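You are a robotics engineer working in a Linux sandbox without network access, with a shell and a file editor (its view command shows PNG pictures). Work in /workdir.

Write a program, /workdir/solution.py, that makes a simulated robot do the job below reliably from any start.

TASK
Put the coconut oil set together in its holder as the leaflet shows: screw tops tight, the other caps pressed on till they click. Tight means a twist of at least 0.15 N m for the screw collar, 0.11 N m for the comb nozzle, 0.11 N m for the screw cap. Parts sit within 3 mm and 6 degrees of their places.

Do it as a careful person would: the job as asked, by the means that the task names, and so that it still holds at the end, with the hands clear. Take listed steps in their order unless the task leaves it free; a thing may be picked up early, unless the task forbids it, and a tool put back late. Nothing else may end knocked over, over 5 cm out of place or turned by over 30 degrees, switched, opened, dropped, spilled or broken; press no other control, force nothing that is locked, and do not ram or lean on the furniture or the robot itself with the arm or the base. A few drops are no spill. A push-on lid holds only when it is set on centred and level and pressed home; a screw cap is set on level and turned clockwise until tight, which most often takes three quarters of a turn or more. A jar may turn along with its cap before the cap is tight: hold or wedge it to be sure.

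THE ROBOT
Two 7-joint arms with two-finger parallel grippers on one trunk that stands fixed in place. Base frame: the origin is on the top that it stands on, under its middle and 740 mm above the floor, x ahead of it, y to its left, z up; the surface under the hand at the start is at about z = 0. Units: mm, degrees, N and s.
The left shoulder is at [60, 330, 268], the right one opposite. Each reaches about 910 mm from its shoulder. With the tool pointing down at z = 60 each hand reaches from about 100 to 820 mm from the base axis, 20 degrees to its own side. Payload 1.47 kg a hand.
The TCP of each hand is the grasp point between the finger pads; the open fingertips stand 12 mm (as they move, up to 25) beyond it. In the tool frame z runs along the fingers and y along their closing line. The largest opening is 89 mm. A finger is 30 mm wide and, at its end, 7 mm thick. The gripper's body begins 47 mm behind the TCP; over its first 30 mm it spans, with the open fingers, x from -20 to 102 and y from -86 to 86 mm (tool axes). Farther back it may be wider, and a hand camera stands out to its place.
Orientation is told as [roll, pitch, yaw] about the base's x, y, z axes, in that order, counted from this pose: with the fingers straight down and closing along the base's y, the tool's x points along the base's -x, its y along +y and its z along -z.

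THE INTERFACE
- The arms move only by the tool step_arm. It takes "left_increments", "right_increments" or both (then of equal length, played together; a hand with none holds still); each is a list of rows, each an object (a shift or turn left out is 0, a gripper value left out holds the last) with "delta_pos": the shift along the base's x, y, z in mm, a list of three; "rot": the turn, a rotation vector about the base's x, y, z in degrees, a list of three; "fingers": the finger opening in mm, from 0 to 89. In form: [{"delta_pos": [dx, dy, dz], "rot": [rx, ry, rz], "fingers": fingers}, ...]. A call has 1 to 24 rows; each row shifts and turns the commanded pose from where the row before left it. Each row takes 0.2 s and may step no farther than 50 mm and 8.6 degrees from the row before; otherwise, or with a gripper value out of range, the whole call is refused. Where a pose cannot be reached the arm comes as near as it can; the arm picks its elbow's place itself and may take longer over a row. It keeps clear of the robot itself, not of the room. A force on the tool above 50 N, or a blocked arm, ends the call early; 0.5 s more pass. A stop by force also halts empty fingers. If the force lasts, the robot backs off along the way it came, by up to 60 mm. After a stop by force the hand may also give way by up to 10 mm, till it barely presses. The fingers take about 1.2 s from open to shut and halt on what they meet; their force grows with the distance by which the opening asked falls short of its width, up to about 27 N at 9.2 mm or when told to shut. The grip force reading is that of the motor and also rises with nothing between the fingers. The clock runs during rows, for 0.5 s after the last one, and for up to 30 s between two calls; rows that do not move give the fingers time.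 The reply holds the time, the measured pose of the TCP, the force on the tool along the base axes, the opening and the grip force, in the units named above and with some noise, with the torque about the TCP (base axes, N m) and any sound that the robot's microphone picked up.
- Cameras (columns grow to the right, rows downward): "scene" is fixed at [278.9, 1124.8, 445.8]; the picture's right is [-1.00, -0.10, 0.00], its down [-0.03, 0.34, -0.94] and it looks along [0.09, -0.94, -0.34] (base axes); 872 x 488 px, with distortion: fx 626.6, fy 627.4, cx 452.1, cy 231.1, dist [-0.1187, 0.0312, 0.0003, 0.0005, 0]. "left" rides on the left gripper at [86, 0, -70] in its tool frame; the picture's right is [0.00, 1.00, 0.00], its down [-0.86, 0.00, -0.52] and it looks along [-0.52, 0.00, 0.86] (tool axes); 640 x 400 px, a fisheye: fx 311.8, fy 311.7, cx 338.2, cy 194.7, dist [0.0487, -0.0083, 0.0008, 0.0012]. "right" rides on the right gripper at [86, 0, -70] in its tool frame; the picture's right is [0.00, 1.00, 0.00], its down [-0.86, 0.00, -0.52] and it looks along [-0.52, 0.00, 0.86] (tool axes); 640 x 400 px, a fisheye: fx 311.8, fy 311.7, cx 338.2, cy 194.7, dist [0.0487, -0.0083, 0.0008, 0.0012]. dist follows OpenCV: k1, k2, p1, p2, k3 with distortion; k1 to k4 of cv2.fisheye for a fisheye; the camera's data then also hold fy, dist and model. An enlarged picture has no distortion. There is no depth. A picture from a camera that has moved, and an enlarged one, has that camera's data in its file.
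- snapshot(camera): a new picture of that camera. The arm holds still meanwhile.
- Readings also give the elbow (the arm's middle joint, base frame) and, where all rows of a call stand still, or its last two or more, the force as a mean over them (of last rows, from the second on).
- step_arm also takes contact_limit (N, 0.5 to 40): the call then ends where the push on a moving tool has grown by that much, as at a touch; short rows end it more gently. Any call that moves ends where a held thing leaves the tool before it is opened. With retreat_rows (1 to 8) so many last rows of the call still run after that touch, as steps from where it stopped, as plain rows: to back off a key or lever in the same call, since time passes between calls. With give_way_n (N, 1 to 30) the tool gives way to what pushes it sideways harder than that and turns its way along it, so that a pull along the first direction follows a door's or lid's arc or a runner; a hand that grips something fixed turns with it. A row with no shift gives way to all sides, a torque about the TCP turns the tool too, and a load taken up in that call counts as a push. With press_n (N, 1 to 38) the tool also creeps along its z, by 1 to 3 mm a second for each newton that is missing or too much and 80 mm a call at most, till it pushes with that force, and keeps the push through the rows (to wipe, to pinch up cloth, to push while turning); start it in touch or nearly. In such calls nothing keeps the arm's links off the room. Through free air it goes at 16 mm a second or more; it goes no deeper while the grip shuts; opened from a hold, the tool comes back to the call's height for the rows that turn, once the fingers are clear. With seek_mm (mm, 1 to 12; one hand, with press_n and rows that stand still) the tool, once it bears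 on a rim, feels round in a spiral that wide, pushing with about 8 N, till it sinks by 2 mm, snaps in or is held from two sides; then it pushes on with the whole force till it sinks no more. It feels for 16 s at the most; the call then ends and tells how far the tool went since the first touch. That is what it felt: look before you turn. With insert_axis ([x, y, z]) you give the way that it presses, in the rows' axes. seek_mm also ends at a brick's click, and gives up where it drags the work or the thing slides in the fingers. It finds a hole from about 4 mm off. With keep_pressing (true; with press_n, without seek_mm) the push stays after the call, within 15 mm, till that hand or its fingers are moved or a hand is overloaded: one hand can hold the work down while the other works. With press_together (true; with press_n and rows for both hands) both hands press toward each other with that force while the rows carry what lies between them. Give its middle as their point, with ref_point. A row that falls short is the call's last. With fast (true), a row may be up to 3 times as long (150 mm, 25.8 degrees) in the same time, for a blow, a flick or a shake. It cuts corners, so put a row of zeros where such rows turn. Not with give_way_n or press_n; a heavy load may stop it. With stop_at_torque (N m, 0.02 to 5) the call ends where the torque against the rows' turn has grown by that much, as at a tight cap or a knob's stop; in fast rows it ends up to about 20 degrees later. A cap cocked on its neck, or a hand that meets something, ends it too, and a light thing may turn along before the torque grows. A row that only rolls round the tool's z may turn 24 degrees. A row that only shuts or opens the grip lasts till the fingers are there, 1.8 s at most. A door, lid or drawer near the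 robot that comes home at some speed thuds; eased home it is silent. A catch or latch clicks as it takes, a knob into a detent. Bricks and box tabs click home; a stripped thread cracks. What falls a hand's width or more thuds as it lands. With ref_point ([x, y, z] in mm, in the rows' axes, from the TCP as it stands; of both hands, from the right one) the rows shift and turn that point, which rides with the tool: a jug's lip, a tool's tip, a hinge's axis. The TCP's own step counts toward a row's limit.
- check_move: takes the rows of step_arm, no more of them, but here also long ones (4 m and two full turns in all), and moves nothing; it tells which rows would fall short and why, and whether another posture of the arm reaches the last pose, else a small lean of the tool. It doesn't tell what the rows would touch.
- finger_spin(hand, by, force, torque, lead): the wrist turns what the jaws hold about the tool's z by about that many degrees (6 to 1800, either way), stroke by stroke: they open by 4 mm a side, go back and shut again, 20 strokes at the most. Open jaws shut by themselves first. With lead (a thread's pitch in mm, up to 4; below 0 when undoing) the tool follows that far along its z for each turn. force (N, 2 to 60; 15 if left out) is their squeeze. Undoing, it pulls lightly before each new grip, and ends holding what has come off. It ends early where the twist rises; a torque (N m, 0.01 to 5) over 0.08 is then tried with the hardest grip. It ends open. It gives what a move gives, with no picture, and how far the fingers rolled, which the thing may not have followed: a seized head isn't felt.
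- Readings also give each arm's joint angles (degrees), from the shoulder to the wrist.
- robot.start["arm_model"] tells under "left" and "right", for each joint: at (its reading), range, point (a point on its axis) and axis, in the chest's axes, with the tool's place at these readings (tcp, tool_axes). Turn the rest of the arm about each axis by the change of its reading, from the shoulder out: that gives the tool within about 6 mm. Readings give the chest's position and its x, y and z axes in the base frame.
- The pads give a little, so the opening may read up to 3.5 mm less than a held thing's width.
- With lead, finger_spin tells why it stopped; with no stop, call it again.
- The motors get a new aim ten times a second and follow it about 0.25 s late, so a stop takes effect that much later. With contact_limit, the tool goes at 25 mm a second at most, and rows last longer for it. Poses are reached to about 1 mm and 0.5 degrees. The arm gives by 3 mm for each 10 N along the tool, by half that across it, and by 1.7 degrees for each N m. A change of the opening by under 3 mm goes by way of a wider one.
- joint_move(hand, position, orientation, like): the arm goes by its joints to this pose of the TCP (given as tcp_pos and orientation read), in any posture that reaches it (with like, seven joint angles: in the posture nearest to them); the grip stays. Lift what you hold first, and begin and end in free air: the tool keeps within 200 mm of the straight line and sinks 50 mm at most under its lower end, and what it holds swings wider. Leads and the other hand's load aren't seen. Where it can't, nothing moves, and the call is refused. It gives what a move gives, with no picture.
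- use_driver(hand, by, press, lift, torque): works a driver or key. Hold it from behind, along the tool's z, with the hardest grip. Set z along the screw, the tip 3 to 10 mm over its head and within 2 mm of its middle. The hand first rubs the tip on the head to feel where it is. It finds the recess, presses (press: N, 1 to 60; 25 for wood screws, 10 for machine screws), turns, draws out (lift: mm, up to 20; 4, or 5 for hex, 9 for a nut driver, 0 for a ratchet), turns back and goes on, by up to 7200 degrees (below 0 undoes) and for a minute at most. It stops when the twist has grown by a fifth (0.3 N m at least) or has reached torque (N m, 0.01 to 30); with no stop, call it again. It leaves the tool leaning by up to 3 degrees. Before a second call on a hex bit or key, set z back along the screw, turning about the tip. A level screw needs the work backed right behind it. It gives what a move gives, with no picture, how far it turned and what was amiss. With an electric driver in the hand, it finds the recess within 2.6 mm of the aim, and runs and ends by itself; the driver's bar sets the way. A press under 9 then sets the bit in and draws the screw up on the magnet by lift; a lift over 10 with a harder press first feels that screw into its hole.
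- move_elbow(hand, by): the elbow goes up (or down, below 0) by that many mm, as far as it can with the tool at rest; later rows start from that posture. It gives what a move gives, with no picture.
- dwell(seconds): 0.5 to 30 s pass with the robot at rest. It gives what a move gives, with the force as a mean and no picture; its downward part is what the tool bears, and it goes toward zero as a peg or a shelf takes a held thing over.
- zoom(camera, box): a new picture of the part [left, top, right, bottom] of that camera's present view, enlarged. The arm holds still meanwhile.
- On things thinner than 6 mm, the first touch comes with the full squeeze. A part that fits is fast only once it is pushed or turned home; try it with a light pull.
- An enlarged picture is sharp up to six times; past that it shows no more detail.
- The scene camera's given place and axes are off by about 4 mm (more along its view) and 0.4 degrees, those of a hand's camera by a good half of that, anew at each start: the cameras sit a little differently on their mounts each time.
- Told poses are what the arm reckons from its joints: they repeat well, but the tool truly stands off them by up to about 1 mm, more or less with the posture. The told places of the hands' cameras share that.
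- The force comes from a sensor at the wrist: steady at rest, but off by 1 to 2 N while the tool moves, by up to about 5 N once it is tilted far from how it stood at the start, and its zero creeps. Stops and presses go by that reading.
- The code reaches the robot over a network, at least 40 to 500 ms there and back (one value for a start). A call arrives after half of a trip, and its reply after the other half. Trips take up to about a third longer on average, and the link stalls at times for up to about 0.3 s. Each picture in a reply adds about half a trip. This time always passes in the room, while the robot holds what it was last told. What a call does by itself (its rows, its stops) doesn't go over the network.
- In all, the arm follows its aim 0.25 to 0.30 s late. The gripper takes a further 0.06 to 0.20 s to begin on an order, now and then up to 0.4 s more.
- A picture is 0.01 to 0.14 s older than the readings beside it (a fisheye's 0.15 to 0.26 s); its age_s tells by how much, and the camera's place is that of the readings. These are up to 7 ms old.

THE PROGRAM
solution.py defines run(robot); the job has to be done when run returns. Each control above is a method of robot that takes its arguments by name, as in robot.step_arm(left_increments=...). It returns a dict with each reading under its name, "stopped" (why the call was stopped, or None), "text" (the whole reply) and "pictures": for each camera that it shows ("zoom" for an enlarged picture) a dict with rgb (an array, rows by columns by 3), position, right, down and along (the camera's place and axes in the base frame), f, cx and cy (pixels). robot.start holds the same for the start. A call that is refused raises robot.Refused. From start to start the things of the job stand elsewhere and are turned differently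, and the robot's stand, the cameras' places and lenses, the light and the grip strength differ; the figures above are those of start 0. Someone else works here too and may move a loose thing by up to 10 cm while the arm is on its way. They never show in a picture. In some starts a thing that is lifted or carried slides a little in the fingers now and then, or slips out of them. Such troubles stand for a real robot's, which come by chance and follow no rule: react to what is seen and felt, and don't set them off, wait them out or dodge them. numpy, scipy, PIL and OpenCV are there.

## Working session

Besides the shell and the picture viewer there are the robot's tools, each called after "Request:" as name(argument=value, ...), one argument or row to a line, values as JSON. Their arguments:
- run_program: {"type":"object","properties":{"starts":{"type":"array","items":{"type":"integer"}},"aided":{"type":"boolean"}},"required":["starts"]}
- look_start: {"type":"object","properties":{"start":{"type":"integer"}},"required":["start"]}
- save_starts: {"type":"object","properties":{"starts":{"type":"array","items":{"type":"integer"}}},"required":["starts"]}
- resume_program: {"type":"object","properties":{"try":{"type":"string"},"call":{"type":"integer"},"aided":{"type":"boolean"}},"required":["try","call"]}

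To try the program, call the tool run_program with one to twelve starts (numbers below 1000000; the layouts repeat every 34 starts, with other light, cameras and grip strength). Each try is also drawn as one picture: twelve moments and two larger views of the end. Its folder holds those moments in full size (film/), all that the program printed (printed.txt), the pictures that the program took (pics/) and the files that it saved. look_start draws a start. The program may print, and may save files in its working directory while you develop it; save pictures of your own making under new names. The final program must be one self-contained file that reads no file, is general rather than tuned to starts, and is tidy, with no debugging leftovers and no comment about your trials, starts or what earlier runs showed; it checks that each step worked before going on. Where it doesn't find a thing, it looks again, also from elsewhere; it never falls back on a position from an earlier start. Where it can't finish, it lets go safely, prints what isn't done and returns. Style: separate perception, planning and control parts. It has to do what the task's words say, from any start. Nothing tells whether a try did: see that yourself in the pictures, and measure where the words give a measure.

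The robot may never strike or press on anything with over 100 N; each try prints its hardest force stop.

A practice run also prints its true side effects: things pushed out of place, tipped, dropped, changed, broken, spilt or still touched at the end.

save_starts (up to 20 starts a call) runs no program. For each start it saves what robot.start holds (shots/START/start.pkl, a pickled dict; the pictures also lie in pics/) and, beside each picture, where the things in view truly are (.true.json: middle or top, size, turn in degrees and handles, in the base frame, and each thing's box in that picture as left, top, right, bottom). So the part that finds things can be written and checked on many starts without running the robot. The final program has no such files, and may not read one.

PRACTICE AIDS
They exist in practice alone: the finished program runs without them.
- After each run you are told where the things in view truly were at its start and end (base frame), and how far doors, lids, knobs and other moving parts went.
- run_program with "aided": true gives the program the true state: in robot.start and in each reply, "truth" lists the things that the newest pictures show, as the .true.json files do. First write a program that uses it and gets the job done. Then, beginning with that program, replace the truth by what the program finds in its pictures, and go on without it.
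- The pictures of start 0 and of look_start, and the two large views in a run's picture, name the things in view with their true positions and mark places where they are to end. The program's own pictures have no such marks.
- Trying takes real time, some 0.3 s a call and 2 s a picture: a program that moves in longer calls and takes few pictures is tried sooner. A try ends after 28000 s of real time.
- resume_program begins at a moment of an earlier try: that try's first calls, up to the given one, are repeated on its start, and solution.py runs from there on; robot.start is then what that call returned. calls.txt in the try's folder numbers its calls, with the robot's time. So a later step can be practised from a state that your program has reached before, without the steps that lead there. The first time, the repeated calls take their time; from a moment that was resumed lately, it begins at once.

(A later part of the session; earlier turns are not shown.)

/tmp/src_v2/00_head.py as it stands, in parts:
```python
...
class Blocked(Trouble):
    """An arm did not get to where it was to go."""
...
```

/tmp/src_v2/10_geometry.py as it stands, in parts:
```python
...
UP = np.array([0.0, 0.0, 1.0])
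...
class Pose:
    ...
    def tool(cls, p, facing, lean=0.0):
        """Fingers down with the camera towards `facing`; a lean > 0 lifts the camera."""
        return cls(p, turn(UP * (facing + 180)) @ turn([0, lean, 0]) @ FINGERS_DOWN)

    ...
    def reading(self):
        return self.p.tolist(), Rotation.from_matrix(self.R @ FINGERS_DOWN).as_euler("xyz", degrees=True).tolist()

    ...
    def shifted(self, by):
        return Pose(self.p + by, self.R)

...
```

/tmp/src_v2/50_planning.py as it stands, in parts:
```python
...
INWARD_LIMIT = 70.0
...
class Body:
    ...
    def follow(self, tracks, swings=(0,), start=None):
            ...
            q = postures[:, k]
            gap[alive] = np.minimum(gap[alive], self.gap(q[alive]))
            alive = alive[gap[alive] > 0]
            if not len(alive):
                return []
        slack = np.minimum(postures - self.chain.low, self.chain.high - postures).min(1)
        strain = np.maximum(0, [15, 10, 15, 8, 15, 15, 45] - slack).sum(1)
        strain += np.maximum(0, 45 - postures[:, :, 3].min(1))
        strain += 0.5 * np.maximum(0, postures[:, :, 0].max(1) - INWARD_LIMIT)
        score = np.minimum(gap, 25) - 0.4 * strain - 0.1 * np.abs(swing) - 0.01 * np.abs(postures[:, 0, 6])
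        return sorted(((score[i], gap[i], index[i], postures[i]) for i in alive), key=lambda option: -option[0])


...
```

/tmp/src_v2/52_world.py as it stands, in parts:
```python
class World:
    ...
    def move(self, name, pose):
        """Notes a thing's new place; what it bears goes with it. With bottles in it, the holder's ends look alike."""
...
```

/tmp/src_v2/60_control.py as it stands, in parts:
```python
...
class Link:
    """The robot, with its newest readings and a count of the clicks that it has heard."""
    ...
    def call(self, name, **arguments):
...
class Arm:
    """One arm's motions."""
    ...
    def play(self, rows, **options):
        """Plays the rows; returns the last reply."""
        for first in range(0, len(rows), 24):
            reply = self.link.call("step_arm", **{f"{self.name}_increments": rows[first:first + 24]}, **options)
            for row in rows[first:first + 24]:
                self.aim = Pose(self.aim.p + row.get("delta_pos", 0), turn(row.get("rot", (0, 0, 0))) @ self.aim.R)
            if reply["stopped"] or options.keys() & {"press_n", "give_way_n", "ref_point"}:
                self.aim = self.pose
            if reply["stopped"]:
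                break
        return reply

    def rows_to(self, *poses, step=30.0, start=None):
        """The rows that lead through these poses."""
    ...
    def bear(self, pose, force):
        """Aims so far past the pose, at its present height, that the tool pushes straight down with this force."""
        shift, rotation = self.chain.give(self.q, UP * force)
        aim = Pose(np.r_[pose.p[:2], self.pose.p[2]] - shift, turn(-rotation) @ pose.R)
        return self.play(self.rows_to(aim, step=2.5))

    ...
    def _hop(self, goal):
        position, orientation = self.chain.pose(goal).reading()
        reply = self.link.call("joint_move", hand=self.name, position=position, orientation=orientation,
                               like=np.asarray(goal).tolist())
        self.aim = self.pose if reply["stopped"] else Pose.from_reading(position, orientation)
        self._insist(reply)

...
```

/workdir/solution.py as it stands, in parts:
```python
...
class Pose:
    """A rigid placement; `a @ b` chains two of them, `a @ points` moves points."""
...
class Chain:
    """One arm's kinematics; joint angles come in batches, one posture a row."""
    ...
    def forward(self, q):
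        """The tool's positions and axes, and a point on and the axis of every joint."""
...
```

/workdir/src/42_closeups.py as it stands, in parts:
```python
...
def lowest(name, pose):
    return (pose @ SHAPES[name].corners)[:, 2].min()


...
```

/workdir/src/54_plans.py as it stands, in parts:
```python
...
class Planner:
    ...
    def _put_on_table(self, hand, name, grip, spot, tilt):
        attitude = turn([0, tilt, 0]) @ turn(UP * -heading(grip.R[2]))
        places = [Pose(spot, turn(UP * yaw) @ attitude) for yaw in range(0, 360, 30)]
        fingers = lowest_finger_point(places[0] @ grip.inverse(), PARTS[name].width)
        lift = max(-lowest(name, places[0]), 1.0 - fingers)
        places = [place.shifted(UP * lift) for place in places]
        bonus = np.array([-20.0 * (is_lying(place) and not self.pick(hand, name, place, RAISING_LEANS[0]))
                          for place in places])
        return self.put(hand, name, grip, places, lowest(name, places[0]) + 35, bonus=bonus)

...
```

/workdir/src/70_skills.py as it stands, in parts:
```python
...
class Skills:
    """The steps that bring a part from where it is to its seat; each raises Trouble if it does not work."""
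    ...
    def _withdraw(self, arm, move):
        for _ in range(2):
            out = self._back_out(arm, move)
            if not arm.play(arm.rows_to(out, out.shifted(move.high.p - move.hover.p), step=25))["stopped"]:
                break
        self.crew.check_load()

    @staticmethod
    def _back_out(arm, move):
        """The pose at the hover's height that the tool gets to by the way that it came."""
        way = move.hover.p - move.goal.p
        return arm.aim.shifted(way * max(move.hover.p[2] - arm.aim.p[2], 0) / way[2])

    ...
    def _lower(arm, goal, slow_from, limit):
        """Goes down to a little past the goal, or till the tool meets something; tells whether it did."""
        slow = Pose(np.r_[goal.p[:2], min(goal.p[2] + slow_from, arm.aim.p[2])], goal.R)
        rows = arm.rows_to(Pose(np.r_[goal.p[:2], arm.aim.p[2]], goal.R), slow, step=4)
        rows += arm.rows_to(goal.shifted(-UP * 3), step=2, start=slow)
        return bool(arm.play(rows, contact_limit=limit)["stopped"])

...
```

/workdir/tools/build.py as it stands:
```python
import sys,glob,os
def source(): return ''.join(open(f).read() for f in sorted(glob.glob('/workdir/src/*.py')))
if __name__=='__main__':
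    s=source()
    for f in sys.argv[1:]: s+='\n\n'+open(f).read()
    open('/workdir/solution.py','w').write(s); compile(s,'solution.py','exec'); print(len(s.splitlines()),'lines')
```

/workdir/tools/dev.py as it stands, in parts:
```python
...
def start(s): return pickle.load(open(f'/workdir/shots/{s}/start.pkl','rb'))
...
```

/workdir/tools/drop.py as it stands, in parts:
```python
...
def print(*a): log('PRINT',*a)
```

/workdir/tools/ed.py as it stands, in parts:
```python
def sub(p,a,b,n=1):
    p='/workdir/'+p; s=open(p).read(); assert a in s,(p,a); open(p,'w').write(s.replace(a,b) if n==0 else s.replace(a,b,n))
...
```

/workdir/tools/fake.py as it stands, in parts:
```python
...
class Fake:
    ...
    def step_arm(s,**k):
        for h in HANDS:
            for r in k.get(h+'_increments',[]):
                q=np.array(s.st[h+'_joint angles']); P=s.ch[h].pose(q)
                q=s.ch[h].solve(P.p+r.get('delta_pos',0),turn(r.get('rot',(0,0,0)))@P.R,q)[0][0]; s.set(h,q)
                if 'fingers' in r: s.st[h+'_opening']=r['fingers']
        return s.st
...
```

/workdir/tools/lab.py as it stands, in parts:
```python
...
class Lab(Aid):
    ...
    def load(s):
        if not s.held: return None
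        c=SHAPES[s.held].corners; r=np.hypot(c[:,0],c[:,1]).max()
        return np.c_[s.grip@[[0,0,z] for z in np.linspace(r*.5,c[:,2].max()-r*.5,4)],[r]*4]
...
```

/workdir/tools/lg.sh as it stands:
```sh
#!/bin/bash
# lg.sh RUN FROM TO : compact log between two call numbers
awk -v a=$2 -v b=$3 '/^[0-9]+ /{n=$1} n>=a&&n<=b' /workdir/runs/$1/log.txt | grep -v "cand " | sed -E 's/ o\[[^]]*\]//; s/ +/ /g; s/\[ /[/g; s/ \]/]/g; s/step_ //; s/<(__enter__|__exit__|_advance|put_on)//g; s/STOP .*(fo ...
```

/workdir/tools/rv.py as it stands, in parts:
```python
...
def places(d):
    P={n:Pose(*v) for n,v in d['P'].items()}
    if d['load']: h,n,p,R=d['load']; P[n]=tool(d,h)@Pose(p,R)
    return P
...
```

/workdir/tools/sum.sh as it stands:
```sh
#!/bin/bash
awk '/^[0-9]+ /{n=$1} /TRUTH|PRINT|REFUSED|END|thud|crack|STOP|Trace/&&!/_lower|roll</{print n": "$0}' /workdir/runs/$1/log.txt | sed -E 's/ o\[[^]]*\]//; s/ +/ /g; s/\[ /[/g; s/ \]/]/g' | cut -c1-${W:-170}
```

```bash
cd /workdir; python3 tools/build.py >/dev/null; sed -n 1,40p tools/fake.py; cat > /tmp/st.py <<'E'
import sys; sys.path.insert(0,'/workdir/tools'); sys.path.insert(0,'/workdir')
import pickle, numpy as np, glob
import solution as S
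np.set_printoptions(precision=3,suppress=True,linewidth=200)
st=pickle.load(open('/workdir/shots/1/start.pkl','rb'))
chest=S.Pose(st['chest position'],np.transpose(st['chest axes']))
ch={h:S.Chain(st['arm_model'][h],chest) for h in S.HANDS}
def soft(c,q):
    at,R,points,axes=(v[0] for v in c.forward(q)); lev=np.cross(axes,at-points)
    return (lev[:,2]**2/S.JOINT_STIFFNESS).sum(), lev[:,2].round(), np.linalg.norm(points[4]-c.shoulder).round()
print(soft(ch['right'],[-32.2,1.8,75.9,161.8,-116.4,32.8,-24.9]))
print(soft(ch['right'],[46.4,6.3,4.2,97.9,-0.4,75.7,-129.2]))
rows=[]
for f in sorted(glob.glob('/workdir/runs/040_*/data.pkl')+glob.glob('/workdir/runs/041_*/data.pkl')):
    fh=open(f,'rb')
    while True:
        try: d=pickle.load(fh)
        except EOFError: break
        if d['cam'] in S.HANDS and ('_aim_at' in d['tag'] or '_take_aim' in d['tag']):
            h=d['cam']; q=d['state'][h+'_joint angles']; s=soft(ch[h],q)
            rows.append((s[0],f.split('/')[-2],d['n'],d['tag'][-9:],np.round(q).astype(int).tolist(),s[2],np.round(d['state'][h+'_orientation']).tolist()))
rows.sort(); print(len(rows),np.percentile([r[0] for r in rows],[1,5,10,25,50,75,95]))
for r in rows[:25]: print(round(r[0],3),*r[1:])
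E
python3 /tmp/st.py
```

```text
from chk1 import *
class Fake:
    class Refused(Exception): pass
    def __init__(s,n):
        s.start=start(n); s.st=dict(s.start); chest=Pose(s.st["chest position"],np.transpose(s.st["chest axes"])); s.ch={h:Chain(s.st['arm_model'][h],chest) for h in HANDS}; s.moves=0
    def set(s,h,q):
        s.st=dict(s.st); p,o=s.ch[h].pose(q).reading(); s.st.update({h+'_joint angles':list(q),h+'_tcp_pos':p,h+'_orientation':o,'stopped':None}); return s.st
    def joint_move(s,hand,position,orientation,like): s.moves+=1; return s.set(hand,like)
    def step_arm(s,**k):
        for h in HANDS:
            for r in k.get(h+'_increments',[]):
                q=np.array(s.st[h+'_joint angles']); P=s.ch[h].pose(q)
                q=s.ch[h].solve(P.p+r.get('delta_pos',0),turn(r.get('rot',(0,0,0)))@P.R,q)[0][0]; s.set(h,q)
                if 'fingers' in r: s.st[h+'_opening']=r['fingers']
        return s.st
def crew_for(n):
    R=Fake(n); C=Crew(R); W=C.world
    for m,t in things(n).items(): W.places[m]=tpose(t)
    W.places['nozzle']=W.places['nozzle']@Pose([-3.5,0,0]); W.places['block']=W.places['pump']@BLOCK_HOLES[0].inverse()
    C.wake(); return R,C
if __name__=='__main__':
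  for s in map(int,sys.argv[1:]):
    t0=time.time(); R,C=crew_for(s); W,P=C.world,C.planner; out=[]
    def go(m,tag):
        t=time.time(); k=R.moves
        try: C.travel(m.hand,m.postures); r=''
        except Trouble as e: r='!!'; C.link.state=R.set(m.hand,m.postures[0])
        t=time.time()-t
        if r or t>3 or R.moves-k>6: out.append(f'{tag}{m.hand[0]}{r}:{R.moves-k}/{t:.0f}s')
    for n in PARTS:
        for k in range(3):
            if n not in W.places: break
            L=P.leg(n)
            if not L: out.append(n+' NOLEG'); break
            h=L.pick.hand; C.arms[h].fingers(PARTS[n].width+14); go(L.pick,n+'-pick-'); grip=L.pick.goal.inverse()@W.places.pop(n); C.load=Load(h,n,grip); C.arms[h].fingers(PARTS[n].width)
            m=P.fit(h,n,grip) if L.spot is None else P.set_down(h,n,grip,[L.spot])
            if not m: out.append(n+' NOFIT'); C.load=None; break
            go(m,n+'-put-'); C.load=None; W.places[n]=m.goal@grip
            if L.spot is None: break
        W.places[n]=W.seat(n)
(np.float64(0.12764704040726121), array([   0., -136.,   10., -283.,  -20.,   93.,   -0.]), np.float64(233.0))
(np.float64(0.45298328276224253), array([   0., -511.,    4., -428.,    0.,  -76.,    0.]), np.float64(516.0))
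529 [0.053 0.165 0.203 0.26  0.302 0.395 0.604]
0.042 040_start93 166 t<_aim_at [-78, -9, -4, 162, -6, 72, -3] 233.0 [0.0, -45.0, 105.0]
0.042 040_start93 160 t<_aim_at [-102, -8, -2, 161, 1, 72, 1] 236.0 [-0.0, -45.0, 75.0]
0.042 040_start93 178 t<_aim_at [-121, -10, -5, 163, 7, 72, 5] 227.0 [-0.0, -45.0, 45.0]
0.043 040_start93 172 t<_aim_at [-99, -8, -5, 161, 0, 72, 1] 238.0 [0.0, -45.0, 75.0]
0.048 040_start93 185 t<_aim_at [-28, 27, -60, 147, 15, 82, 160] 306.0 [-0.0, 60.0, -90.0]
0.051 041_start75 326 t<_aim_at [-72, 47, -80, 172, 1, 33, 119] 180.0 [0.0, 55.0, 104.0]
0.059 041_start74 180 t<_aim_at [61, -12, 36, 165, -19, 61, -21] 217.0 [0.0, -42.0, -50.0]
0.08 041_start75 311 t<_aim_at [-84, 55, -68, 176, 21, 35, 112] 162.0 [0.0, 60.0, 120.0]
0.084 040_start83 207 t<_aim_at [-131, 43, -68, 148, -21, 43, 131] 302.0 [0.0, 60.0, 135.0]
0.092 041_start69 81 t<_aim_at [14, -39, -96, 162, 41, 25, -134] 231.0 [0.0, 55.0, 167.0]
0.102 041_start71 334 t<_aim_at [-127, 43, 60, 131, 6, 63, -131] 385.0 [0.0, 55.0, 117.0]
0.104 041_start68 490 t<_aim_at [-48, 28, 52, 134, 26, 54, -135] 370.0 [0.0, 48.0, 60.0]
0.109 041_start75 170 t<_aim_at [31, 24, -15, 172, 61, -48, 22] 178.0 [-0.0, 48.0, -120.0]
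0.117 041_start78 162 t<_aim_at [-113, 50, 70, 147, 22, 23, -120] 309.0 [0.0, 55.0, 129.0]
0.125 040_start83 385 t<_aim_at [88, -32, 25, 172, 8, 51, -33] 178.0 [-0.0, -15.0, -45.0]
0.132 041_start75 623 t<_aim_at [-4, 23, -3, 121, -5, 78, -6] 428.0 [0.0, -42.0, 179.0]
0.143 041_start69 640 t<_aim_at [-36, 50, 63, 139, 36, 30, -133] 345.0 [0.0, 62.0, 61.0]
0.145 040_start62 115 t<_aim_at [19, -5, 1, 159, 57, 52, 33] 249.0 [0.0, -42.0, -120.0]
0.145 041_start75 359 t<_aim_at [-90, 34, 9, 167, -60, -58, -25] 207.0 [0.0, 55.0, -172.0]
0.148 041_start68 356 t<_aim_at [-125, 58, 73, 152, 13, 4, -104] 281.0 [0.0, 55.0, 153.0]
0.149 041_start68 372 t<_aim_at [-125, 58, 73, 152, 13, 4, -104] 282.0 [0.0, 55.0, 154.0]
0.149 041_start68 388 t<_aim_at [-125, 58, 73, 152, 14, 4, -104] 281.0 [0.0, 55.0, 154.0]
0.149 041_start68 404 t<_aim_at [-125, 58, 73, 152, 14, 4, -105] 281.0 [0.0, 55.0, 154.0]
0.153 041_start71 185 t<_aim_at [-16, 38, 46, 119, 16, 61, -132] 434.0 [0.0, 48.0, 30.0]
0.157 040_start93 110 e_aim<fit [70, -42, 3, 171, -1, 66, -10] 188.0 [0.0, -15.0, -97.0]
```

```bash
cd /workdir; cat > tools/exp.py <<'E'
np.set_printoptions(precision=1,suppress=True,linewidth=200)
def run(robot):
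    L=Link(robot); arm=Arm(L,'right')
    def show(t,r):
        g=lambda k:np.array(r['right_'+k]); print(t,round(r['time'],1),g('tcp_pos'),g('orientation'),g('joint angles'),g('ft_force'),g('elbow'),(r.get('stopped') or '')[:400])
    show('0',robot.start)
    rows=[{'delta_pos':[0,0,-3.83]}]*6+[{'delta_pos':[0,0,-1.875]}]*8
    print(robot.check_move(right_increments=rows+[{'delta_pos':[0,0,-2]}]*6)['text'][:600])
    show('a',robot.step_arm(right_increments=rows,contact_limit=4))
    show('still',robot.step_arm(right_increments=[{}]))
    print(robot.check_move(right_increments=[{'delta_pos':[0,0,2]}]*6)['text'][:600])
    show('up',robot.step_arm(right_increments=[{'delta_pos':[0,0,2.]}]*3))
    show('up',robot.step_arm(right_increments=[{'delta_pos':[0,0,2.]}]*3))
E
python3 tools/build.py tools/exp.py
```

```text
2805 lines
```

Request:
resume_program(
  try="041_start69",
  call=442,
)

```text
start 69: the program ran to its end; ended at 864 s after 6 calls; force stops 0; side effects: oil tip is still touched; picture: runs/044_start69/film.png
truly, at the start (base frame, mm): marble bottle holder middle [332.0, 265.0, 16.0], turned -132.0 degrees; brown square bottle middle [239.0, 327.0, 44.0], turned -131.0 degrees; white square bottle middle [438.0, 474.0, 49.0], turned -132.0 degrees; blue square bottle middle [435.0, 210.0, 36.0], turned 42.0 degrees; pump middle [231.0, 40.0, 50.0], turned -135.0 degrees; screw collar middle [339.0, -52.0, 10.0], turned -80.0 degrees; pump button middle [363.0, 52.0, 8.0], turned 126.0 degrees; pump hood middle [53.0, 138.0, 17.0], turned -73.0 degrees; comb nozzle middle [572.0, 382.0, 36.0], turned 86.0 degrees; tip cap middle [375.0, 153.0, 8.0], turned 160.0 degrees; roller ball insert middle [175.0, 181.0,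 10.0], turned 73.0 degrees; screw cap middle [328.0, 112.0, 15.0], turned -77.0 degrees; leaflet middle [645.0, 92.0, 133.0], turned -135.0 degrees
truly, at the end (base frame, mm): marble bottle holder middle [330.0, 266.0, 16.0], turned -133.0 degrees; brown square bottle middle [385.0, 327.0, 52.0], turned -134.0 degrees; white square bottle middle [330.0, 267.0, 57.0], turned -134.0 degrees; blue square bottle middle [276.0, 209.0, 44.0], turned 45.0 degrees; pump middle [385.0, 327.0, 79.0], turned 31.0 degrees; screw collar middle [385.0, 327.0, 95.0], turned 106.0 degrees; pump button middle [363.0, 52.0, 8.0], turned 126.0 degrees; pump hood middle [53.0, 138.0, 17.0], turned -73.0 degrees; comb nozzle middle [327.0, 270.0, 131.0], turned 126.0 degrees; tip cap middle [365.0, -137.0, 27.0], turned -65.0 degrees; screw cap middle [276.0, 209.0, 83.0], turned 99.0 degrees; leaflet middle [645.0, 92.0, 133.0], turned -135.0 degrees
0 855.5 [ 342.9 -137.    64.5] [  0.3 -42.2  -0.4] [ -24.8  -21.5   67.9  161.5 -110.9   10.3  -24. ] [ 0.3 -1.  -2.4] [   0.1 -249.   548. ] 
every row is in reach
a 859.5 [ 343.2 -136.8   29. ] [  0.4 -42.2  -0.5] [ -32.3    1.6   76.   161.9 -116.6   32.7  -24.7] [ 1.  -0.6 -1.4] [ 104.8 -297.7  560.9] stopped in row 14 (right hand): the force on the tool changed by as much as was asked; the commanded pose now lies on the row's line, as far along as the tool got
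still 860.5 [ 343.2 -136.9   29.1] [  0.4 -42.3  -0.5] [ -32.3    1.6   76.   161.9 -116.6   32.7  -24.6] [ 0.6 -0.7 -1.9] [ 104.8 -297.7  560.9] 
every row is in reach
up 862.2 [ 343.  -136.5   34.4] [  0.4 -42.2  -0.5] [ -31.9   -3.4   76.   161.6 -115.7   28.   -23.4] [ 0.6 -1.1 -2.8] [  82.9 -284.   561. ] 
up 863.6 [ 343.3 -136.8   41.3] [  0.3 -42.2  -0.5] [ -30.1   -8.8   74.3  161.4 -114.9   22.8  -22.4] [ 0.6 -1.1 -2.8] [  59.1 -270.9  559.9]
```

```bash
cd /workdir; cat > tools/exp.py <<'E'
np.set_printoptions(precision=1,suppress=True,linewidth=200)
def run(robot):
    L=Link(robot); arm=Arm(L,'right')
    def show(t,r=None):
        r=r or L.state
        g=lambda k:np.array(r['right_'+k]); print(t,round(r['time'],1),g('tcp_pos'),g('orientation'),g('joint angles'),g('ft_force'),g('elbow'),(r.get('stopped') or '')[:70]); return '50 N' in (r.get('stopped') or '')
    hover=Pose.tool((343.04,-136.82,64.65),0,-42); arm.aim=hover; print(hover.reading())
    for dz in (35,35,35.5,34.5,36):
        goal=hover.shifted(-UP*dz)
        Skills._lower(arm,goal,12,4); bad=show('low')
        arm.bear(arm.pose,0); bad|=show('bear')
        if bad:
            arm.play([{}]); show('still')
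            print(robot.check_move(right_increments=[{'delta_pos':[0,0,2]}]*6)['text'][:600])
            arm.play([{'delta_pos':[0,0,2.]}]*3); show('up')
            arm.play([{'delta_pos':[0,0,25.]}]*2); show('up')
            break
        arm.play(arm.rows_to(hover)); show('up')
E
python3 tools/build.py tools/exp.py
```

```text
2810 lines
```

Request:
resume_program(
  try="041_start69",
  call=442,
)

```text
start 69: the program ran to its end; ended at 873 s after 6 calls; force stops 5, the hardest at 58 N; side effects: oil tip is still touched; picture: runs/045_start69/film.png
truly, at the start (base frame, mm): marble bottle holder middle [332.0, 265.0, 16.0], turned -132.0 degrees; brown square bottle middle [239.0, 327.0, 44.0], turned -131.0 degrees; white square bottle middle [438.0, 474.0, 49.0], turned -132.0 degrees; blue square bottle middle [435.0, 210.0, 36.0], turned 42.0 degrees; pump middle [231.0, 40.0, 50.0], turned -135.0 degrees; screw collar middle [339.0, -52.0, 10.0], turned -80.0 degrees; pump button middle [363.0, 52.0, 8.0], turned 126.0 degrees; pump hood middle [53.0, 138.0, 17.0], turned -73.0 degrees; comb nozzle middle [572.0, 382.0, 36.0], turned 86.0 degrees; tip cap middle [375.0, 153.0, 8.0], turned 160.0 degrees; roller ball insert middle [175.0, 181.0, 10.0], turned 73.0 degrees; screw cap middle [328.0, 112.0, 15.0], turned -77.0 degrees; leaflet middle [645.0, 92.0, 133.0], turned -135.0 degrees
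truly, at the end (base frame, mm): marble bottle holder middle [330.0, 266.0, 16.0], turned -133.0 degrees; brown square bottle middle [385.0, 327.0, 52.0], turned -134.0 degrees; white square bottle middle [330.0, 267.0, 57.0], turned -134.0 degrees; blue square bottle middle [276.0, 209.0, 44.0], turned 45.0 degrees; pump middle [385.0, 327.0, 79.0], turned 31.0 degrees; screw collar middle [385.0, 327.0, 95.0], turned 106.0 degrees; pump button middle [363.0, 52.0, 8.0], turned 126.0 degrees; pump hood middle [53.0, 138.0, 17.0], turned -73.0 degrees; comb nozzle middle [327.0, 270.0, 131.0], turned 126.0 degrees; tip cap middle [327.0, -109.0, 14.0], turned -60.0 degrees; screw cap middle [276.0, 209.0, 83.0], turned 99.0 degrees; leaflet middle [645.0, 92.0, 133.0], turned -135.0 degrees
([343.04, -136.82, 64.65], [0.0, -42.0, 180.0])
low 859.4 [ 341.7 -135.    31.2] [  0.4 -41.8  -1.1] [ -32.2   -0.6   76.5  161.6 -114.4   30.6  -25. ] [ 2.  -2.6 -3.3] [  94.8 -291.7  560.9] stopped in row 15 (right hand): the force on the tool passed its limit
bear 862.1 [ 332.4 -126.7   29.9] [  0.3 -40.3   1. ] [ -31.8   -1.3   77.   161.4 -114.    28.1  -26. ] [ 1.  -0.7 -2.4] [  90.9 -289.   561.1] stopped in row 1 (right hand): the force on the tool passed its limit 
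still 864.4 [ 327.5 -123.    29.7] [  0.4 -38.8   1.8] [ -31.7   -2.7   76.9  161.1 -113.3   25.1  -26.8] [-0.7  1.3 -3.5] [  85.  -285.1  561. ] stopped in row 1 (right hand): the force on the tool passed its limit 
every row is in reach
up 869.5 [ 313.7 -113.6   31.1] [  0.3 -35.7   4. ] [ -30.3   -6.7   76.2  160.7 -110.1   18.   -29.9] [ 4.4 -4.5  0.1] [  67.1 -274.9  560.9] stopped in row 1 (right hand): the force on the tool passed its limit 
up 872.1 [ 308.8 -111.5   31.4] [  0.5 -34.    4.5] [ -30.2   -7.9   75.5  160.6 -108.8   14.9  -31.6] [ 4.8 -4.3  0. ] [  61.9 -271.9  560. ] stopped in row 1 (right hand): the force on the tool passed its limit
```

```bash
cd /workdir; python3 tools/build.py >/dev/null; cat > /tmp/st.py <<'E'
import sys; sys.path.insert(0,'/workdir/tools'); sys.path.insert(0,'/workdir')
import pickle, numpy as np, glob, os
import solution as S
np.set_printoptions(precision=2,suppress=True,linewidth=200)
st=pickle.load(open('/workdir/shots/1/start.pkl','rb'))
chest=S.Pose(st['chest position'],np.transpose(st['chest axes']))
ch={h:S.Chain(st['arm_model'][h],chest) for h in S.HANDS}
def rate(c,q):
    at,R,points,axes=(v[0] for v in c.forward(q)); J=np.c_[np.cross(axes,at-points)/300,axes].T
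    d=np.degrees(np.linalg.pinv(J)@[0,0,1/300,0,0,0])
    return np.abs(d).max(), np.linalg.svd(J)[1][-1], np.linalg.norm(points[4]-c.shoulder).round(), d
for q in ([-32.2,1.8,75.9,161.8,-116.4,32.8,-24.9],[-24.8,-21.5,67.9,161.5,-110.9,10.3,-24.],[-34,-60,63,157,-111,-32,-22],[46.4,6.3,4.2,97.9,-0.4,75.7,-129.2]): print(rate(ch['right'],q))
if not os.path.exists('/tmp/qs.pkl'):
  Q=[]
  for f in sorted(glob.glob('/workdir/runs/03[69]_*/data.pkl')+glob.glob('/workdir/runs/04[01]_*/data.pkl')):
    fh=open(f,'rb')
    while True:
        try: d=pickle.load(fh)
        except Exception: break
        if d['cam'] in S.HANDS and ('_aim_at' in d['tag'] or '_take_aim' in d['tag']):
            h=d['cam']; Q.append((f.split('/')[-2],d['n'],d['tag'][-9:],h,d['state'][h+'_joint angles'],np.round(d['state'][h+'_orientation']).tolist()))
  pickle.dump(Q,open('/tmp/qs.pkl','wb'))
Q=pickle.load(open('/tmp/qs.pkl','rb'))
rows=[(*rate(ch[h],q)[:3],r,n,t,np.round(q).astype(int).tolist(),o) for r,n,t,h,q,o in Q]
rows.sort(reverse=True); print(len(rows),np.percentile([r[0] for r in rows],[50,75,90,95,99]),np.percentile([r[1] for r in rows],[1,5,10,50]),np.percentile([r[2] for r in rows],[1,5,10,25,50]))
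for r in rows[:22]: print(round(r[0],2),round(r[1],2),*r[2:])
E
python3 /tmp/st.py
```

```text
(np.float64(0.951221287261594), np.float64(0.12209204656811097), np.float64(233.0), array([-0.06, -0.95,  0.14, -0.04,  0.16, -0.89,  0.24]))
(np.float64(0.4693745489536399), np.float64(0.15184633133709527), np.float64(235.0), array([ 0.15, -0.47, -0.23,  0.03,  0.25, -0.47, -0.21]))
(np.float64(0.23723897386783632), np.float64(0.20603531972612324), np.float64(258.0), array([-0.04, -0.15, -0.14, -0.11, -0.2 , -0.24,  0.12]))
(np.float64(0.16201103155620877), np.float64(0.3616755532429226), np.float64(516.0), array([ 0.  , -0.  ,  0.  , -0.16,  0.  ,  0.16, -0.  ]))
1007 [0.18 0.21 0.24 0.27 0.39] [0.11 0.22 0.28 0.41] [177.06 197.   216.6  273.   351.  ]
2.49 0.01 649.0 040_start64 38 e_aim<fit [62, 72, 0, 22, 0, 86, 20] [-0.0, -0.0, -138.0]
1.07 0.08 221.0 041_start74 90 t<_aim_at [-68, -16, 34, 164, -92, 5, -63] [0.0, -32.0, -60.0]
0.57 0.15 182.0 041_start76 617 t<_aim_at [80, 8, -52, 172, -20, -54, 8] [-0.0, 55.0, 136.0]
0.55 0.16 181.0 041_start76 518 t<_aim_at [78, 7, -50, 172, -19, -53, 8] [-0.0, 55.0, 137.0]
0.52 0.08 330.0 041_start68 160 t<_aim_at [-21, 25, 62, 142, 70, -14, 90] [0.0, -30.0, -50.0]
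0.41 0.16 312.0 041_start75 517 t<_aim_at [25, 6, -7, 146, -81, 15, -70] [0.0, -30.0, 15.0]
0.41 0.18 178.0 041_start75 170 t<_aim_at [31, 24, -15, 172, 61, -48, 22] [-0.0, 48.0, -120.0]
0.41 0.26 213.0 036_start41 244 t<_aim_at [-106, 41, -75, 166, -11, 43, 134] [-0.0, 60.0, 135.0]
0.4 0.26 180.0 041_start75 326 t<_aim_at [-72, 47, -80, 172, 1, 33, 119] [0.0, 55.0, 104.0]
0.39 0.09 335.0 041_start71 121 t<_aim_at [-14, 22, 52, 141, 62, -11, -80] [-0.0, 30.0, 133.0]
0.39 0.26 162.0 041_start75 311 t<_aim_at [-84, 55, -68, 176, 21, 35, 112] [0.0, 60.0, 120.0]
0.38 0.2 285.0 039_start59 602 t<_aim_at [38, 1, 4, 152, -76, 21, -64] [0.0, -30.0, -2.0]
0.37 0.28 231.0 041_start69 81 t<_aim_at [14, -39, -96, 162, 41, 25, -134] [0.0, 55.0, 167.0]
0.36 0.25 176.0 041_start68 212 t<_aim_at [20, 40, 14, 173, -18, -81, -23] [0.0, 55.0, -120.0]
0.35 0.23 272.0 041_start73 324 t<_aim_at [0, -1, -4, 154, 76, 26, 55] [0.0, -32.0, -51.0]
0.34 0.14 302.0 041_start68 172 t<_aim_at [-17, 23, 59, 148, 52, -17, -66] [0.0, 30.0, 134.0]
0.34 0.24 181.0 041_start75 343 t<_aim_at [-12, 46, -32, 172, -17, -91, 15] [-0.0, 55.0, -150.0]
0.32 0.37 170.0 041_start74 272 t<_aim_at [-39, -28, 0, 174, 0, 34, 6] [0.0, 0.0, 135.0]
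0.32 0.07 646.0 041_start75 255 e_aim<fit [73, 63, 3, 35, -3, 83, -136] [-0.0, -0.0, 31.0]
0.32 0.37 171.0 036_start40 221 t<_aim_at [-39, -28, 0, 174, 0, 34, 6] [0.0, -0.0, 135.0]
0.31 0.39 176.0 041_start76 863 t<_aim_at [-5, -25, 0, 173, 0, 32, -5] [0.0, 0.0, 180.0]
0.31 0.37 172.0 036_start40 180 t<_aim_at [1, -31, 1, 174, 0, 37, 1] [0.0, -0.0, 180.0]
```

```bash
cd /workdir; cat src/00_head.py; cp -r src /tmp/src_v3; python3 - <<'E'
import sys; sys.path.insert(0,'/workdir/tools')
from ed import *
sub('src/50_planning.py','''        strain += 0.5 * np.maximum(0, postures[:, :, 0].max(1) - INWARD_LIMIT)
''','''        strain += 0.5 * np.maximum(0, postures[:, :, 0].max(1) - INWARD_LIMIT)
        degrees_per_mm = np.abs(np.diff(postures, axis=1)).max(2) / (np.linalg.norm(np.diff(p[index], axis=1), axis=2) + 1)
        strain += np.clip(120 * (degrees_per_mm.max(1, initial=0) - 0.3), 0, 60)
''')
sub('src/54_plans.py','lift = max(-lowest(name, places[0]), 1.0 - fingers)','lift = max(-lowest(name, places[0]), 4.0 - fingers)')
sub('src/60_control.py','''        """Plays the rows; returns the last reply."""
        for first in range(0, len(rows), 24):
            reply = self.link.call("step_arm", **{f"{self.name}_increments": rows[first:first + 24]}, **options)
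''','''        """Plays the rows; returns the last reply. After a hard knock the arm goes back to the posture it came from."""
        for first in range(0, len(rows), 24):
            before = self.q
            reply = self.link.call("step_arm", **{f"{self.name}_increments": rows[first:first + 24]}, **options)
            if "passed its limit" in str(reply["stopped"]):
                self.aim = self.pose
                self._hop(before)
                raise Blocked(f"the {self.name} hand struck something")
''')
sub('src/70_skills.py','''            out = self._back_out(arm, move)
            if not arm.play(arm.rows_to(out, out.shifted(move.high.p - move.hover.p), step=25))["stopped"]:
                break
''','''            out = self._back_out(arm, move)
            with contextlib.suppress(Blocked):
                if not arm.play(arm.rows_to(out, out.shifted(move.high.p - move.hover.p), step=25))["stopped"]:
                    break
''')
E
awk 'length>120' src/*.py; grep -h "STOP" runs/04[01]_*/log.txt runs/039_*/log.txt | sed 's/.*STOP //; s/row [0-9]*/row N/; s/left\|right/H/g' | cut -c1-110 | sort | uniq -c | sort -rn | head -20
```

```text
"""Puts the coconut oil set together in its holder.

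Perception picks out things by colour in wide views and measures them by fitting their shapes to the edges in close-ups.
Planning keeps a model of the table and chooses hands, grasps and ways that stay clear of everything on it.
Control carries the plans out, and checks each step by sight, force, twist and sound before the next one.

Units are mm, degrees, N and N m; poses are in the base frame unless it is said otherwise.
"""

import contextlib
import copy
import functools
import itertools
from typing import NamedTuple

import cv2
import numpy as np
from scipy import ndimage
from scipy.spatial import ConvexHull
from scipy.spatial.transform import Rotation


class Trouble(Exception):
    """A step did not work; the caller may try it again."""


class Blocked(Trouble):
    """An arm did not get to where it was to go."""


class Refusal(Trouble):
    """The robot would not carry out a call, and nothing has moved."""


class DeadEnd(Exception):
    """There is nothing left to try."""
        degrees_per_mm = np.abs(np.diff(postures, axis=1)).max(2) / (np.linalg.norm(np.diff(p[index], axis=1), axis=2) + 1)
    540 stopped in row N (H hand): the force on the tool changed by as much as was asked; the commanded pose now lies 
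     76 stopped in row N (H hand): the torque grew by the amount asked; the commanded pose is now the measured one
      9 stopped in row N (H hand): the force on the tool passed its limit at 50 N (the readings are from after the sto
      6 stopped (H hand): the held thing H the tool; the commanded pose is now the measured one
      3 stopped in row N (H hand): the held thing H the tool; the commanded pose is now the measured one
```

```bash
cd /workdir; W=130 tools/sum.sh 041_start68 | grep -v "REFUSED\|thud" | uniq -f1 -c | tail -60
```

```text
      1 91: PRINT DROP pump [320.4 139.6 213.8]
      1 91: PRINT pump: dropped
      1 138: PRINT DROP roller [452.9 121.1 156.7]
      1 138: PRINT roller ball insert: dropped
      1 151: PRINT roller ball insert: the fingers did not get it
      1 162: TRUTH moved roller [478. 53. 8.] -> [461. 47. 7.] [-1.0, 16.0] 14.0
      1 164: PRINT roller ball insert: the fingers did not get it
      1 174: TRUTH moved roller [462. 45. 7.] -> [469. 47. 7.] [-2.0, 17.0] 19.0
      1 176: PRINT roller ball insert: the fingers did not get it
      1 187: TRUTH moved roller [471. 48. 7.] -> [475. 50. 8.] [-3.0, 19.0] 14.0
      1 189: PRINT roller ball insert: the fingers did not get it
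      1 199: TRUTH moved leaflet [529. -46. 133.] -> [531. -50. 133.] [0.0, 265.0] -133.0
      1 213: PRINT roller ball insert: it stands otherwise than it seemed from afar
      1 273: PRINT DROP cap [338.2 240.7 159.3]
      1 273: PRINT screw cap: dropped
      1 338: PRINT screw cap: it came down on a rim
      9 349: PRINT screw cap: it is the other way round
      1 413: PRINT DEADEND the screw cap does not get home
      1 466: PRINT DROP nozzle [256. 133.7 152.6]
      1 466: PRINT comb nozzle: dropped
      1 609: END calls 609 pics 113 cpu 130 real 1259 MB 272
```

```bash
cd /workdir; W=190 tools/lg.sh 041_start68 273 366
```

```text
273 559s l fingers<_hovering p[338.2 240.7 159.3] F[0.9 0. 0.2] Mz -0.01 w 0.0
PRINT DROP cap [338.2 240.7 159.3]
PRINT screw cap: dropped
274 561s l fingers<check_load p[338.2 240.7 159.2] F[0.9 0.1 0.1] Mz -0.01 w 50.1
275 0s snaps s view<search<_find pic77
276 0s snaps l glance<view<search pic78
277 0s snaps r glance<view<search pic79
278 0s zoom l look<_close_up<_examine pic80
 fit cap track<_standing<_anyhow sup 0.80/300 d[-0.4 0.2 0.] r[0. 0. 0.] true[-0.4 -0.5 0.]
 bears cap identify<_examine<search True sup 0.80/300 col 0.34 tilt 0 at[380. 159.3 0.] true[-0. -0.7 0.]
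279 566s l fingers<take p[338.2 240.7 159.2] F[0.9 0. 0.1] Mz -0.02 w 37.2
280 568s joint l _hop<joints<_reach p[380.5 159. 155.1] F[0.8 0. 0.1] Mz -0.01 w 37.2 dq 1
281 572s l line<_hovering p[380.1 159.1 73.4] F[0.6 0.1 0.2] Mz -0.01 w 37.2
282 0s zoom l look<_look_at<_aim_at pic81
 fit cap track<_aim_at<_grip sup 0.79/300 d[-0.4 0.8 0.] r[0. 0. 0.] true[-0.1 0.3 0.]
283 576s l line<_grip<take p[380.2 160.1 33.2] F[0.7 0.1 0.3] Mz -0.01 w 37.2
284 577s l fingers<_grip<take p[380.1 160.1 33.2] F[0.7 0.1 0.3] Mz -0.01 w 22.8
285 579s l _hovering<take p[379.7 160.7 155.5] F[0.7 0.2 0.] Mz -0.01 w 22.8
286 584s joint l _hop<joints<_reach p[367.8 276.4 162.2] F[0.7 -0.3 0.1] Mz -0.01 w 22.8 dq 2
287 585s l line<_hovering p[367.4 276.5 140.8] F[0.7 -0.1 0.1] Mz -0.01 w 22.8 miss[0.3 0.3 39.3]
288 0s zoom l look<_take_aim<fit pic82
 fit cap in_hand<_take_aim<fit sup 0.66/203 d[-0.6 0. 0.] r[0. 0. 0.] true[-0.5 -0.5 -0.4]
 fit cap in_hand<_take_aim<fit sup 0.70/202 d[-0.3 0. 0.3] r[0. 0. 0.] true[-0.2 -0.5 -0.1]
 fit blue with roller track<_take_aim<fit sup 0.75/159 d[0.6 0.7 0.] r[0. 0. 0.5]
289 588s l line<_insert<_bring_home p[365.5 276.7 128.7] F[0.5 0. 0.3] Mz -0.01 w 22.8 miss[-0.4 -0.1 27.2]
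290 589s l _lower<_peck_in<_insert p[366.3 276.6 126.] F[0.4 0.1 0.3] Mz -0.02 w 22.8 miss[0.4 -0.2 24.5] STOP force on the tool changed
291 590s l line<_peck_in<_insert p[366.2 276.6 129.] F[0.5 -0.1 0.2] Mz -0.01 w 22.8 miss[0.3 -0.2 27.5]
292 592s l _lower<_peck_in<_insert p[365.5 277.3 126.] F[0.5 0.1 0.5] Mz -0.01 w 22.8 miss[-0.4 0.5 24.5] STOP force on the tool changed
293 593s l line<_peck_in<_insert p[365.6 277.2 129.1] F[0.6 0. 0.1] Mz -0.01 w 22.8 miss[-0.3 0.4 27.6]
294 594s l _lower<_peck_in<_insert p[366. 275.8 126.1] F[0.5 0. 0.6] Mz -0.01 w 22.8 miss[0.4 -1.1 24.6] STOP force on the tool changed
295 595s l line<_peck_in<_insert p[365.8 276. 129.1] F[0.5 -0.1 0.1] Mz -0.01 w 22.8 miss[0.1 -0.9 27.6]
296 597s l _lower<_peck_in<_insert p[365.5 277.2 126.] F[0.7 0.2 0.7] Mz -0.01 w 22.8 miss[-0.4 0.4 24.5] STOP force on the tool changed
297 598s l line<_peck_in<_insert p[365.6 277.2 129.2] F[0.6 -0.1 0.2] Mz -0.02 w 22.8 miss[-0.3 0.4 27.7]
298 599s l _lower<_peck_in<_insert p[365.3 275.9 126.2] F[0.5 0.1 0.5] Mz -0.01 w 22.8 miss[-0.6 -0.9 24.7] STOP force on the tool changed
299 600s l line<_peck_in<_insert p[365.2 275.9 129.3] F[0.5 0. 0.1] Mz -0.01 w 22.8 miss[-0.7 -1. 27.8]
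300 602s l _lower<_peck_in<_insert p[366.8 277.8 126.] F[0.4 0.1 0.7] Mz -0.01 w 22.8 miss[0.9 1. 24.5] STOP force on the tool changed
301 603s l line<_peck_in<_insert p[366.3 277.8 129.5] F[0.6 -0.1 0.1] Mz -0.01 w 22.8 miss[0.4 1. 28.]
302 605s l _lower<_peck_in<_insert p[365. 275.8 126.1] F[0.5 -0.1 0.6] Mz -0.01 w 22.8 miss[-0.7 -1.1 24.6] STOP force on the tool changed
303 606s l line<_peck_in<_insert p[365. 276.1 129.] F[0.5 -0.1 0.1] Mz -0.02 w 22.8 miss[-0.7 -0.8 27.5]
304 607s l _lower<_peck_in<_insert p[366.5 278.6 126.3] F[0.8 -0.1 0.5] Mz -0.01 w 22.8 miss[0.6 1.7 24.8] STOP force on the tool changed
305 608s l line<_peck_in<_insert p[365.8 278.5 129.3] F[0.7 -0.1 -0.1] Mz -0.02 w 22.8 miss[-0.1 1.6 27.8]
306 610s l _lower<_peck_in<_insert p[366. 276.6 126.1] F[0.3 0.2 0.6] Mz -0.01 w 22.8 miss[0.1 -0.2 24.6] STOP force on the tool changed
307 611s l line<_peck_in<_insert p[365.7 276.9 129.2] F[0.6 -0.2 0.1] Mz -0.01 w 22.8 miss[-0.2 0.1 27.7]
308 612s l _lower<_peck_in<_insert p[366.2 277.8 126.2] F[0.4 0. 0.4] Mz -0.01 w 22.8 miss[0.3 1. 24.7] STOP force on the tool changed
309 614s l line<_peck_in<_insert p[366.4 277.7 129.1] F[0.7 -0.1 0.1] Mz -0.01 w 22.8 miss[0.5 0.9 27.6]
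310 615s l _lower<_peck_in<_insert p[365. 276. 126.3] F[0.7 0. 0.5] Mz -0.01 w 22.8 miss[-0.6 -0.9 24.8] STOP force on the tool changed
311 616s l line<_peck_in<_insert p[365.1 276.1 129.2] F[0.7 0. 0.1] Mz -0.02 w 22.8 miss[-0.6 -0.8 27.7]
312 618s l _lower<_peck_in<_insert p[367.1 276.9 126.] F[0.5 0. 0.6] Mz -0.01 w 22.8 miss[1.2 0.1 24.5] STOP force on the tool changed
313 619s l line<_peck_in<_insert p[366.9 276.8 129.2] F[0.8 0.1 0.2] Mz -0.02 w 22.8 miss[1. -0. 27.7]
314 620s l _lower<_peck_in<_insert p[364.2 277.3 126.] F[0.6 0.1 0.7] Mz -0.01 w 22.8 miss[-1.7 0.5 24.5] STOP force on the tool changed
315 621s l line<_peck_in<_insert p[364. 277.2 129.3] F[0.6 0. 0.2] Mz -0.02 w 22.8 miss[-1.9 0.4 27.8]
316 623s l _lower<_peck_in<_insert p[364.7 276. 126.2] F[0.4 0.1 0.5] Mz -0.01 w 22.8 miss[-1.2 -0.8 24.7] STOP force on the tool changed
317 624s l line<_peck_in<_insert p[364.6 276.1 129.3] F[0.5 0. 0.2] Mz -0.02 w 22.8 miss[-1.3 -0.7 27.8]
318 626s l _lower<_peck_in<_insert p[367.8 276.3 125.9] F[0.5 0. 0.4] Mz -0.02 w 22.8 miss[2.1 -0.6 24.4] STOP force on the tool changed
319 627s l line<_peck_in<_insert p[367.5 276.4 128.9] F[0.4 -0.1 0.3] Mz -0.01 w 22.8 miss[1.8 -0.5 27.4]
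320 628s l _lower<_peck_in<_insert p[366.1 275.7 126.] F[0.2 -0.1 0.8] Mz -0.01 w 22.8 miss[0.2 -0.9 24.5] STOP force on the tool changed
321 629s l line<_peck_in<_insert p[366. 275.7 129.3] F[0.6 0. 0.2] Mz -0.01 w 22.8 miss[0.1 -0.9 27.8]
322 631s l _lower<_peck_in<_insert p[365.3 278.4 126.1] F[0.4 0. 0.7] Mz -0.02 w 22.8 miss[-0.6 1.6 24.6] STOP force on the tool changed
323 632s l line<_peck_in<_insert p[365.4 278.1 129.] F[0.7 -0.1 0.1] Mz -0.01 w 22.8 miss[-0.5 1.3 27.5]
324 634s l _lower<_peck_in<_insert p[364. 276.1 126.] F[0.4 0. 0.7] Mz -0.02 w 22.8 miss[-1.7 -0.8 24.5] STOP force on the tool changed
325 635s l line<_peck_in<_insert p[364.3 276.3 129.2] F[0.6 0. 0.] Mz -0.01 w 22.8 miss[-1.4 -0.6 27.7]
326 636s l _lower<_peck_in<_insert p[367.5 277.5 125.8] F[0.4 0. 0.7] Mz -0.02 w 22.8 miss[1.6 0.7 24.3] STOP force on the tool changed
327 637s l line<_peck_in<_insert p[366.5 277.7 129.] F[0.7 0. 0.2] Mz -0.01 w 22.8 miss[0.6 0.9 27.5]
328 639s l _lower<_peck_in<_insert p[364.6 277. 125.9] F[0.8 -0.1 0.7] Mz -0.01 w 22.8 miss[-1.3 0.2 24.4] STOP force on the tool changed
329 640s l line<_peck_in<_insert p[364.6 277.1 129.] F[0.5 -0.1 0.2] Mz -0.01 w 22.8 miss[-1.3 0.3 27.5]
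330 641s l _lower<_peck_in<_insert p[366.1 276.9 126.1] F[0.5 -0.2 0.6] Mz -0.01 w 22.8 miss[0.2 0.1 24.6] STOP force on the tool changed
331 642s l line<_peck_in<_insert p[365.7 276.8 129.] F[0.5 -0.1 0.3] Mz -0.01 w 22.8 miss[-0.2 -0. 27.5]
332 644s l _lower<_peck_in<_insert p[366.5 275.6 125.6] F[0.3 -0.1 0.7] Mz -0.02 w 22.8 miss[0.8 -1.3 24.1] STOP force on the tool changed
333 645s l line<_peck_in<_insert p[367. 275.7 128.9] F[0.7 0.1 0.1] Mz -0.01 w 22.8 miss[1.3 -1.2 27.4]
334 646s l _lower<_peck_in<_insert p[367.6 276.9 126.] F[0.6 0. 0.8] Mz -0.01 w 22.8 miss[1.7 0.1 24.5] STOP force on the tool changed
335 648s l line<_peck_in<_insert p[367.4 277.1 129.2] F[0.5 -0.1 0.2] Mz -0.01 w 22.8 miss[1.5 0.2 27.7]
336 649s l _lower<_peck_in<_insert p[367. 275.9 126.1] F[0.5 -0.1 0.7] Mz -0.01 w 22.8 miss[1.1 -0.9 24.6] STOP force on the tool changed
337 650s l line<_peck_in<_insert p[366.8 275.9 129.2] F[0.8 0.1 0.] Mz -0.02 w 22.8 miss[0.9 -1. 27.7]
338 651s l _hovering<fit p[366.9 275.8 162.4] F[0.5 0. -0.1] Mz -0.02 w 22.8
PRINT screw cap: it came down on a rim
339 655s joint l _hop<joints<_reach p[491.7 492.9 155.5] F[0.5 -0.1 0.1] Mz -0.01 w 22.8 dq 5
340 659s l line<_hovering p[491.2 492.9 68.3] F[0.4 -0.3 0.2] Mz -0.01 w 22.8
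341 663s l _lower<set_down<_unload p[491.8 492.6 33.] F[0.5 0. 0.8] Mz -0.01 w 22.8 STOP force on the tool changed
342 664s l bear<_release<set_down p[491.8 492.6 33.] F[0.5 0.1 0.7] Mz -0.01 w 22.8
343 665s l fingers<_release<set_down p[491.8 492.6 33.] F[0.5 -0.1 0.4] Mz -0.01 w 34.8
344 667s l _hovering<set_down p[491.3 492.3 156.] F[0.6 0.2 0.4] Mz -0.01 w 34.8
345 670s l fingers<take p[491.3 492.3 155.4] F[0.5 0. 0.3] Mz 0.00 w 36.8
346 671s joint l _hop<joints<_reach p[491.3 492.3 155.3] F[0.5 0.3 0.1] Mz -0.01 w 36.8 dq 1
347 676s l line<_hovering p[491.1 492.4 73.8] F[0.4 0.1 0.5] Mz 0.00 w 36.8
348 0s zoom l look<_look_at<_aim_at pic83
 fit cap track<_aim_at<_grip sup 0.80/300 d[0.2 0.3 0.] r[0. 0. 0.] true[-0.8 -0.1 0.]
349 678s l _hovering<take p[490.8 492.2 155.2] F[0.4 0.5 0.8] Mz 0.00 w 36.8
PRINT screw cap: it is the other way round
350 681s l fingers<take p[490.7 492.4 154.9] F[0.5 0. 0.3] Mz -0.02 w 36.8
351 685s joint l _hop<joints<_reach p[413.9 593.3 244.2] F[0.4 0.1 0.6] Mz -0.02 w 36.8 dq 6
352 686s joint l _hop<joints<joints p[418.2 578.1 156.7] F[0. 0.3 0.6] Mz -0.03 w 36.8 dq 4
353 688s joint l _hop<joints<joints p[459. 578.1 228.8] F[0. 0.2 0.1] Mz -0.02 w 36.8 dq 3
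354 689s joint l _hop<joints<_reach p[447.5 514.7 151.6] F[0. 0.2 0.5] Mz -0.04 w 36.8 dq 3
355 694s l line<_hovering p[447.3 515.1 56.1] F[-0.1 0.3 0.7] Mz -0.02 w 36.8
356 0s zoom l look<_look_at<_aim_at pic84
 fit cap track<_aim_at<_grip sup 0.51/300 d[-0. 0.4 0.] r[0. 0. 0.] true[-0.6 -0.3 29.6]
357 696s l _hovering<take p[447.2 515.5 151.7] F[0.1 0.4 0.6] Mz -0.02 w 36.8
PRINT screw cap: it is the other way round
358 699s l fingers<take p[447.2 515. 151.5] F[0. 0.3 0.7] Mz -0.02 w 36.8
359 702s joint l _hop<joints<_reach p[498.9 472.3 205.4] F[0.1 0.5 0.8] Mz -0.04 w 36.8 dq 2
360 703s joint l _hop<joints<joints p[469.1 562.5 148.7] F[0.1 0.3 0.7] Mz -0.04 w 36.8 dq 2
361 706s joint l _hop<joints<joints p[442. 661.9 240.] F[0.2 0. 0.5] Mz -0.01 w 36.8 dq 4
362 708s joint l _hop<joints<_reach p[491.4 492.8 154.9] F[0. 0.1 0.1] Mz -0.01 w 36.8 dq 4
363 712s l line<_hovering p[491.5 492.9 72.9] F[0.5 0. 0.4] Mz -0.01 w 36.8
364 0s zoom l look<_look_at<_aim_at pic85
 fit cap track<_aim_at<_grip sup 0.78/300 d[0.1 -0.5 0.] r[0. 0. 0.] true[-0.5 -0.3 0.]
365 714s l _hovering<take p[490.7 492.3 155.] F[0.5 0.1 0.3] Mz -0.01 w 36.8
PRINT screw cap: it is the other way round
366 717s l fingers<take p[490.8 492.4 154.6] F[0.5 0. 0.3] Mz -0.01 w 36.8
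```

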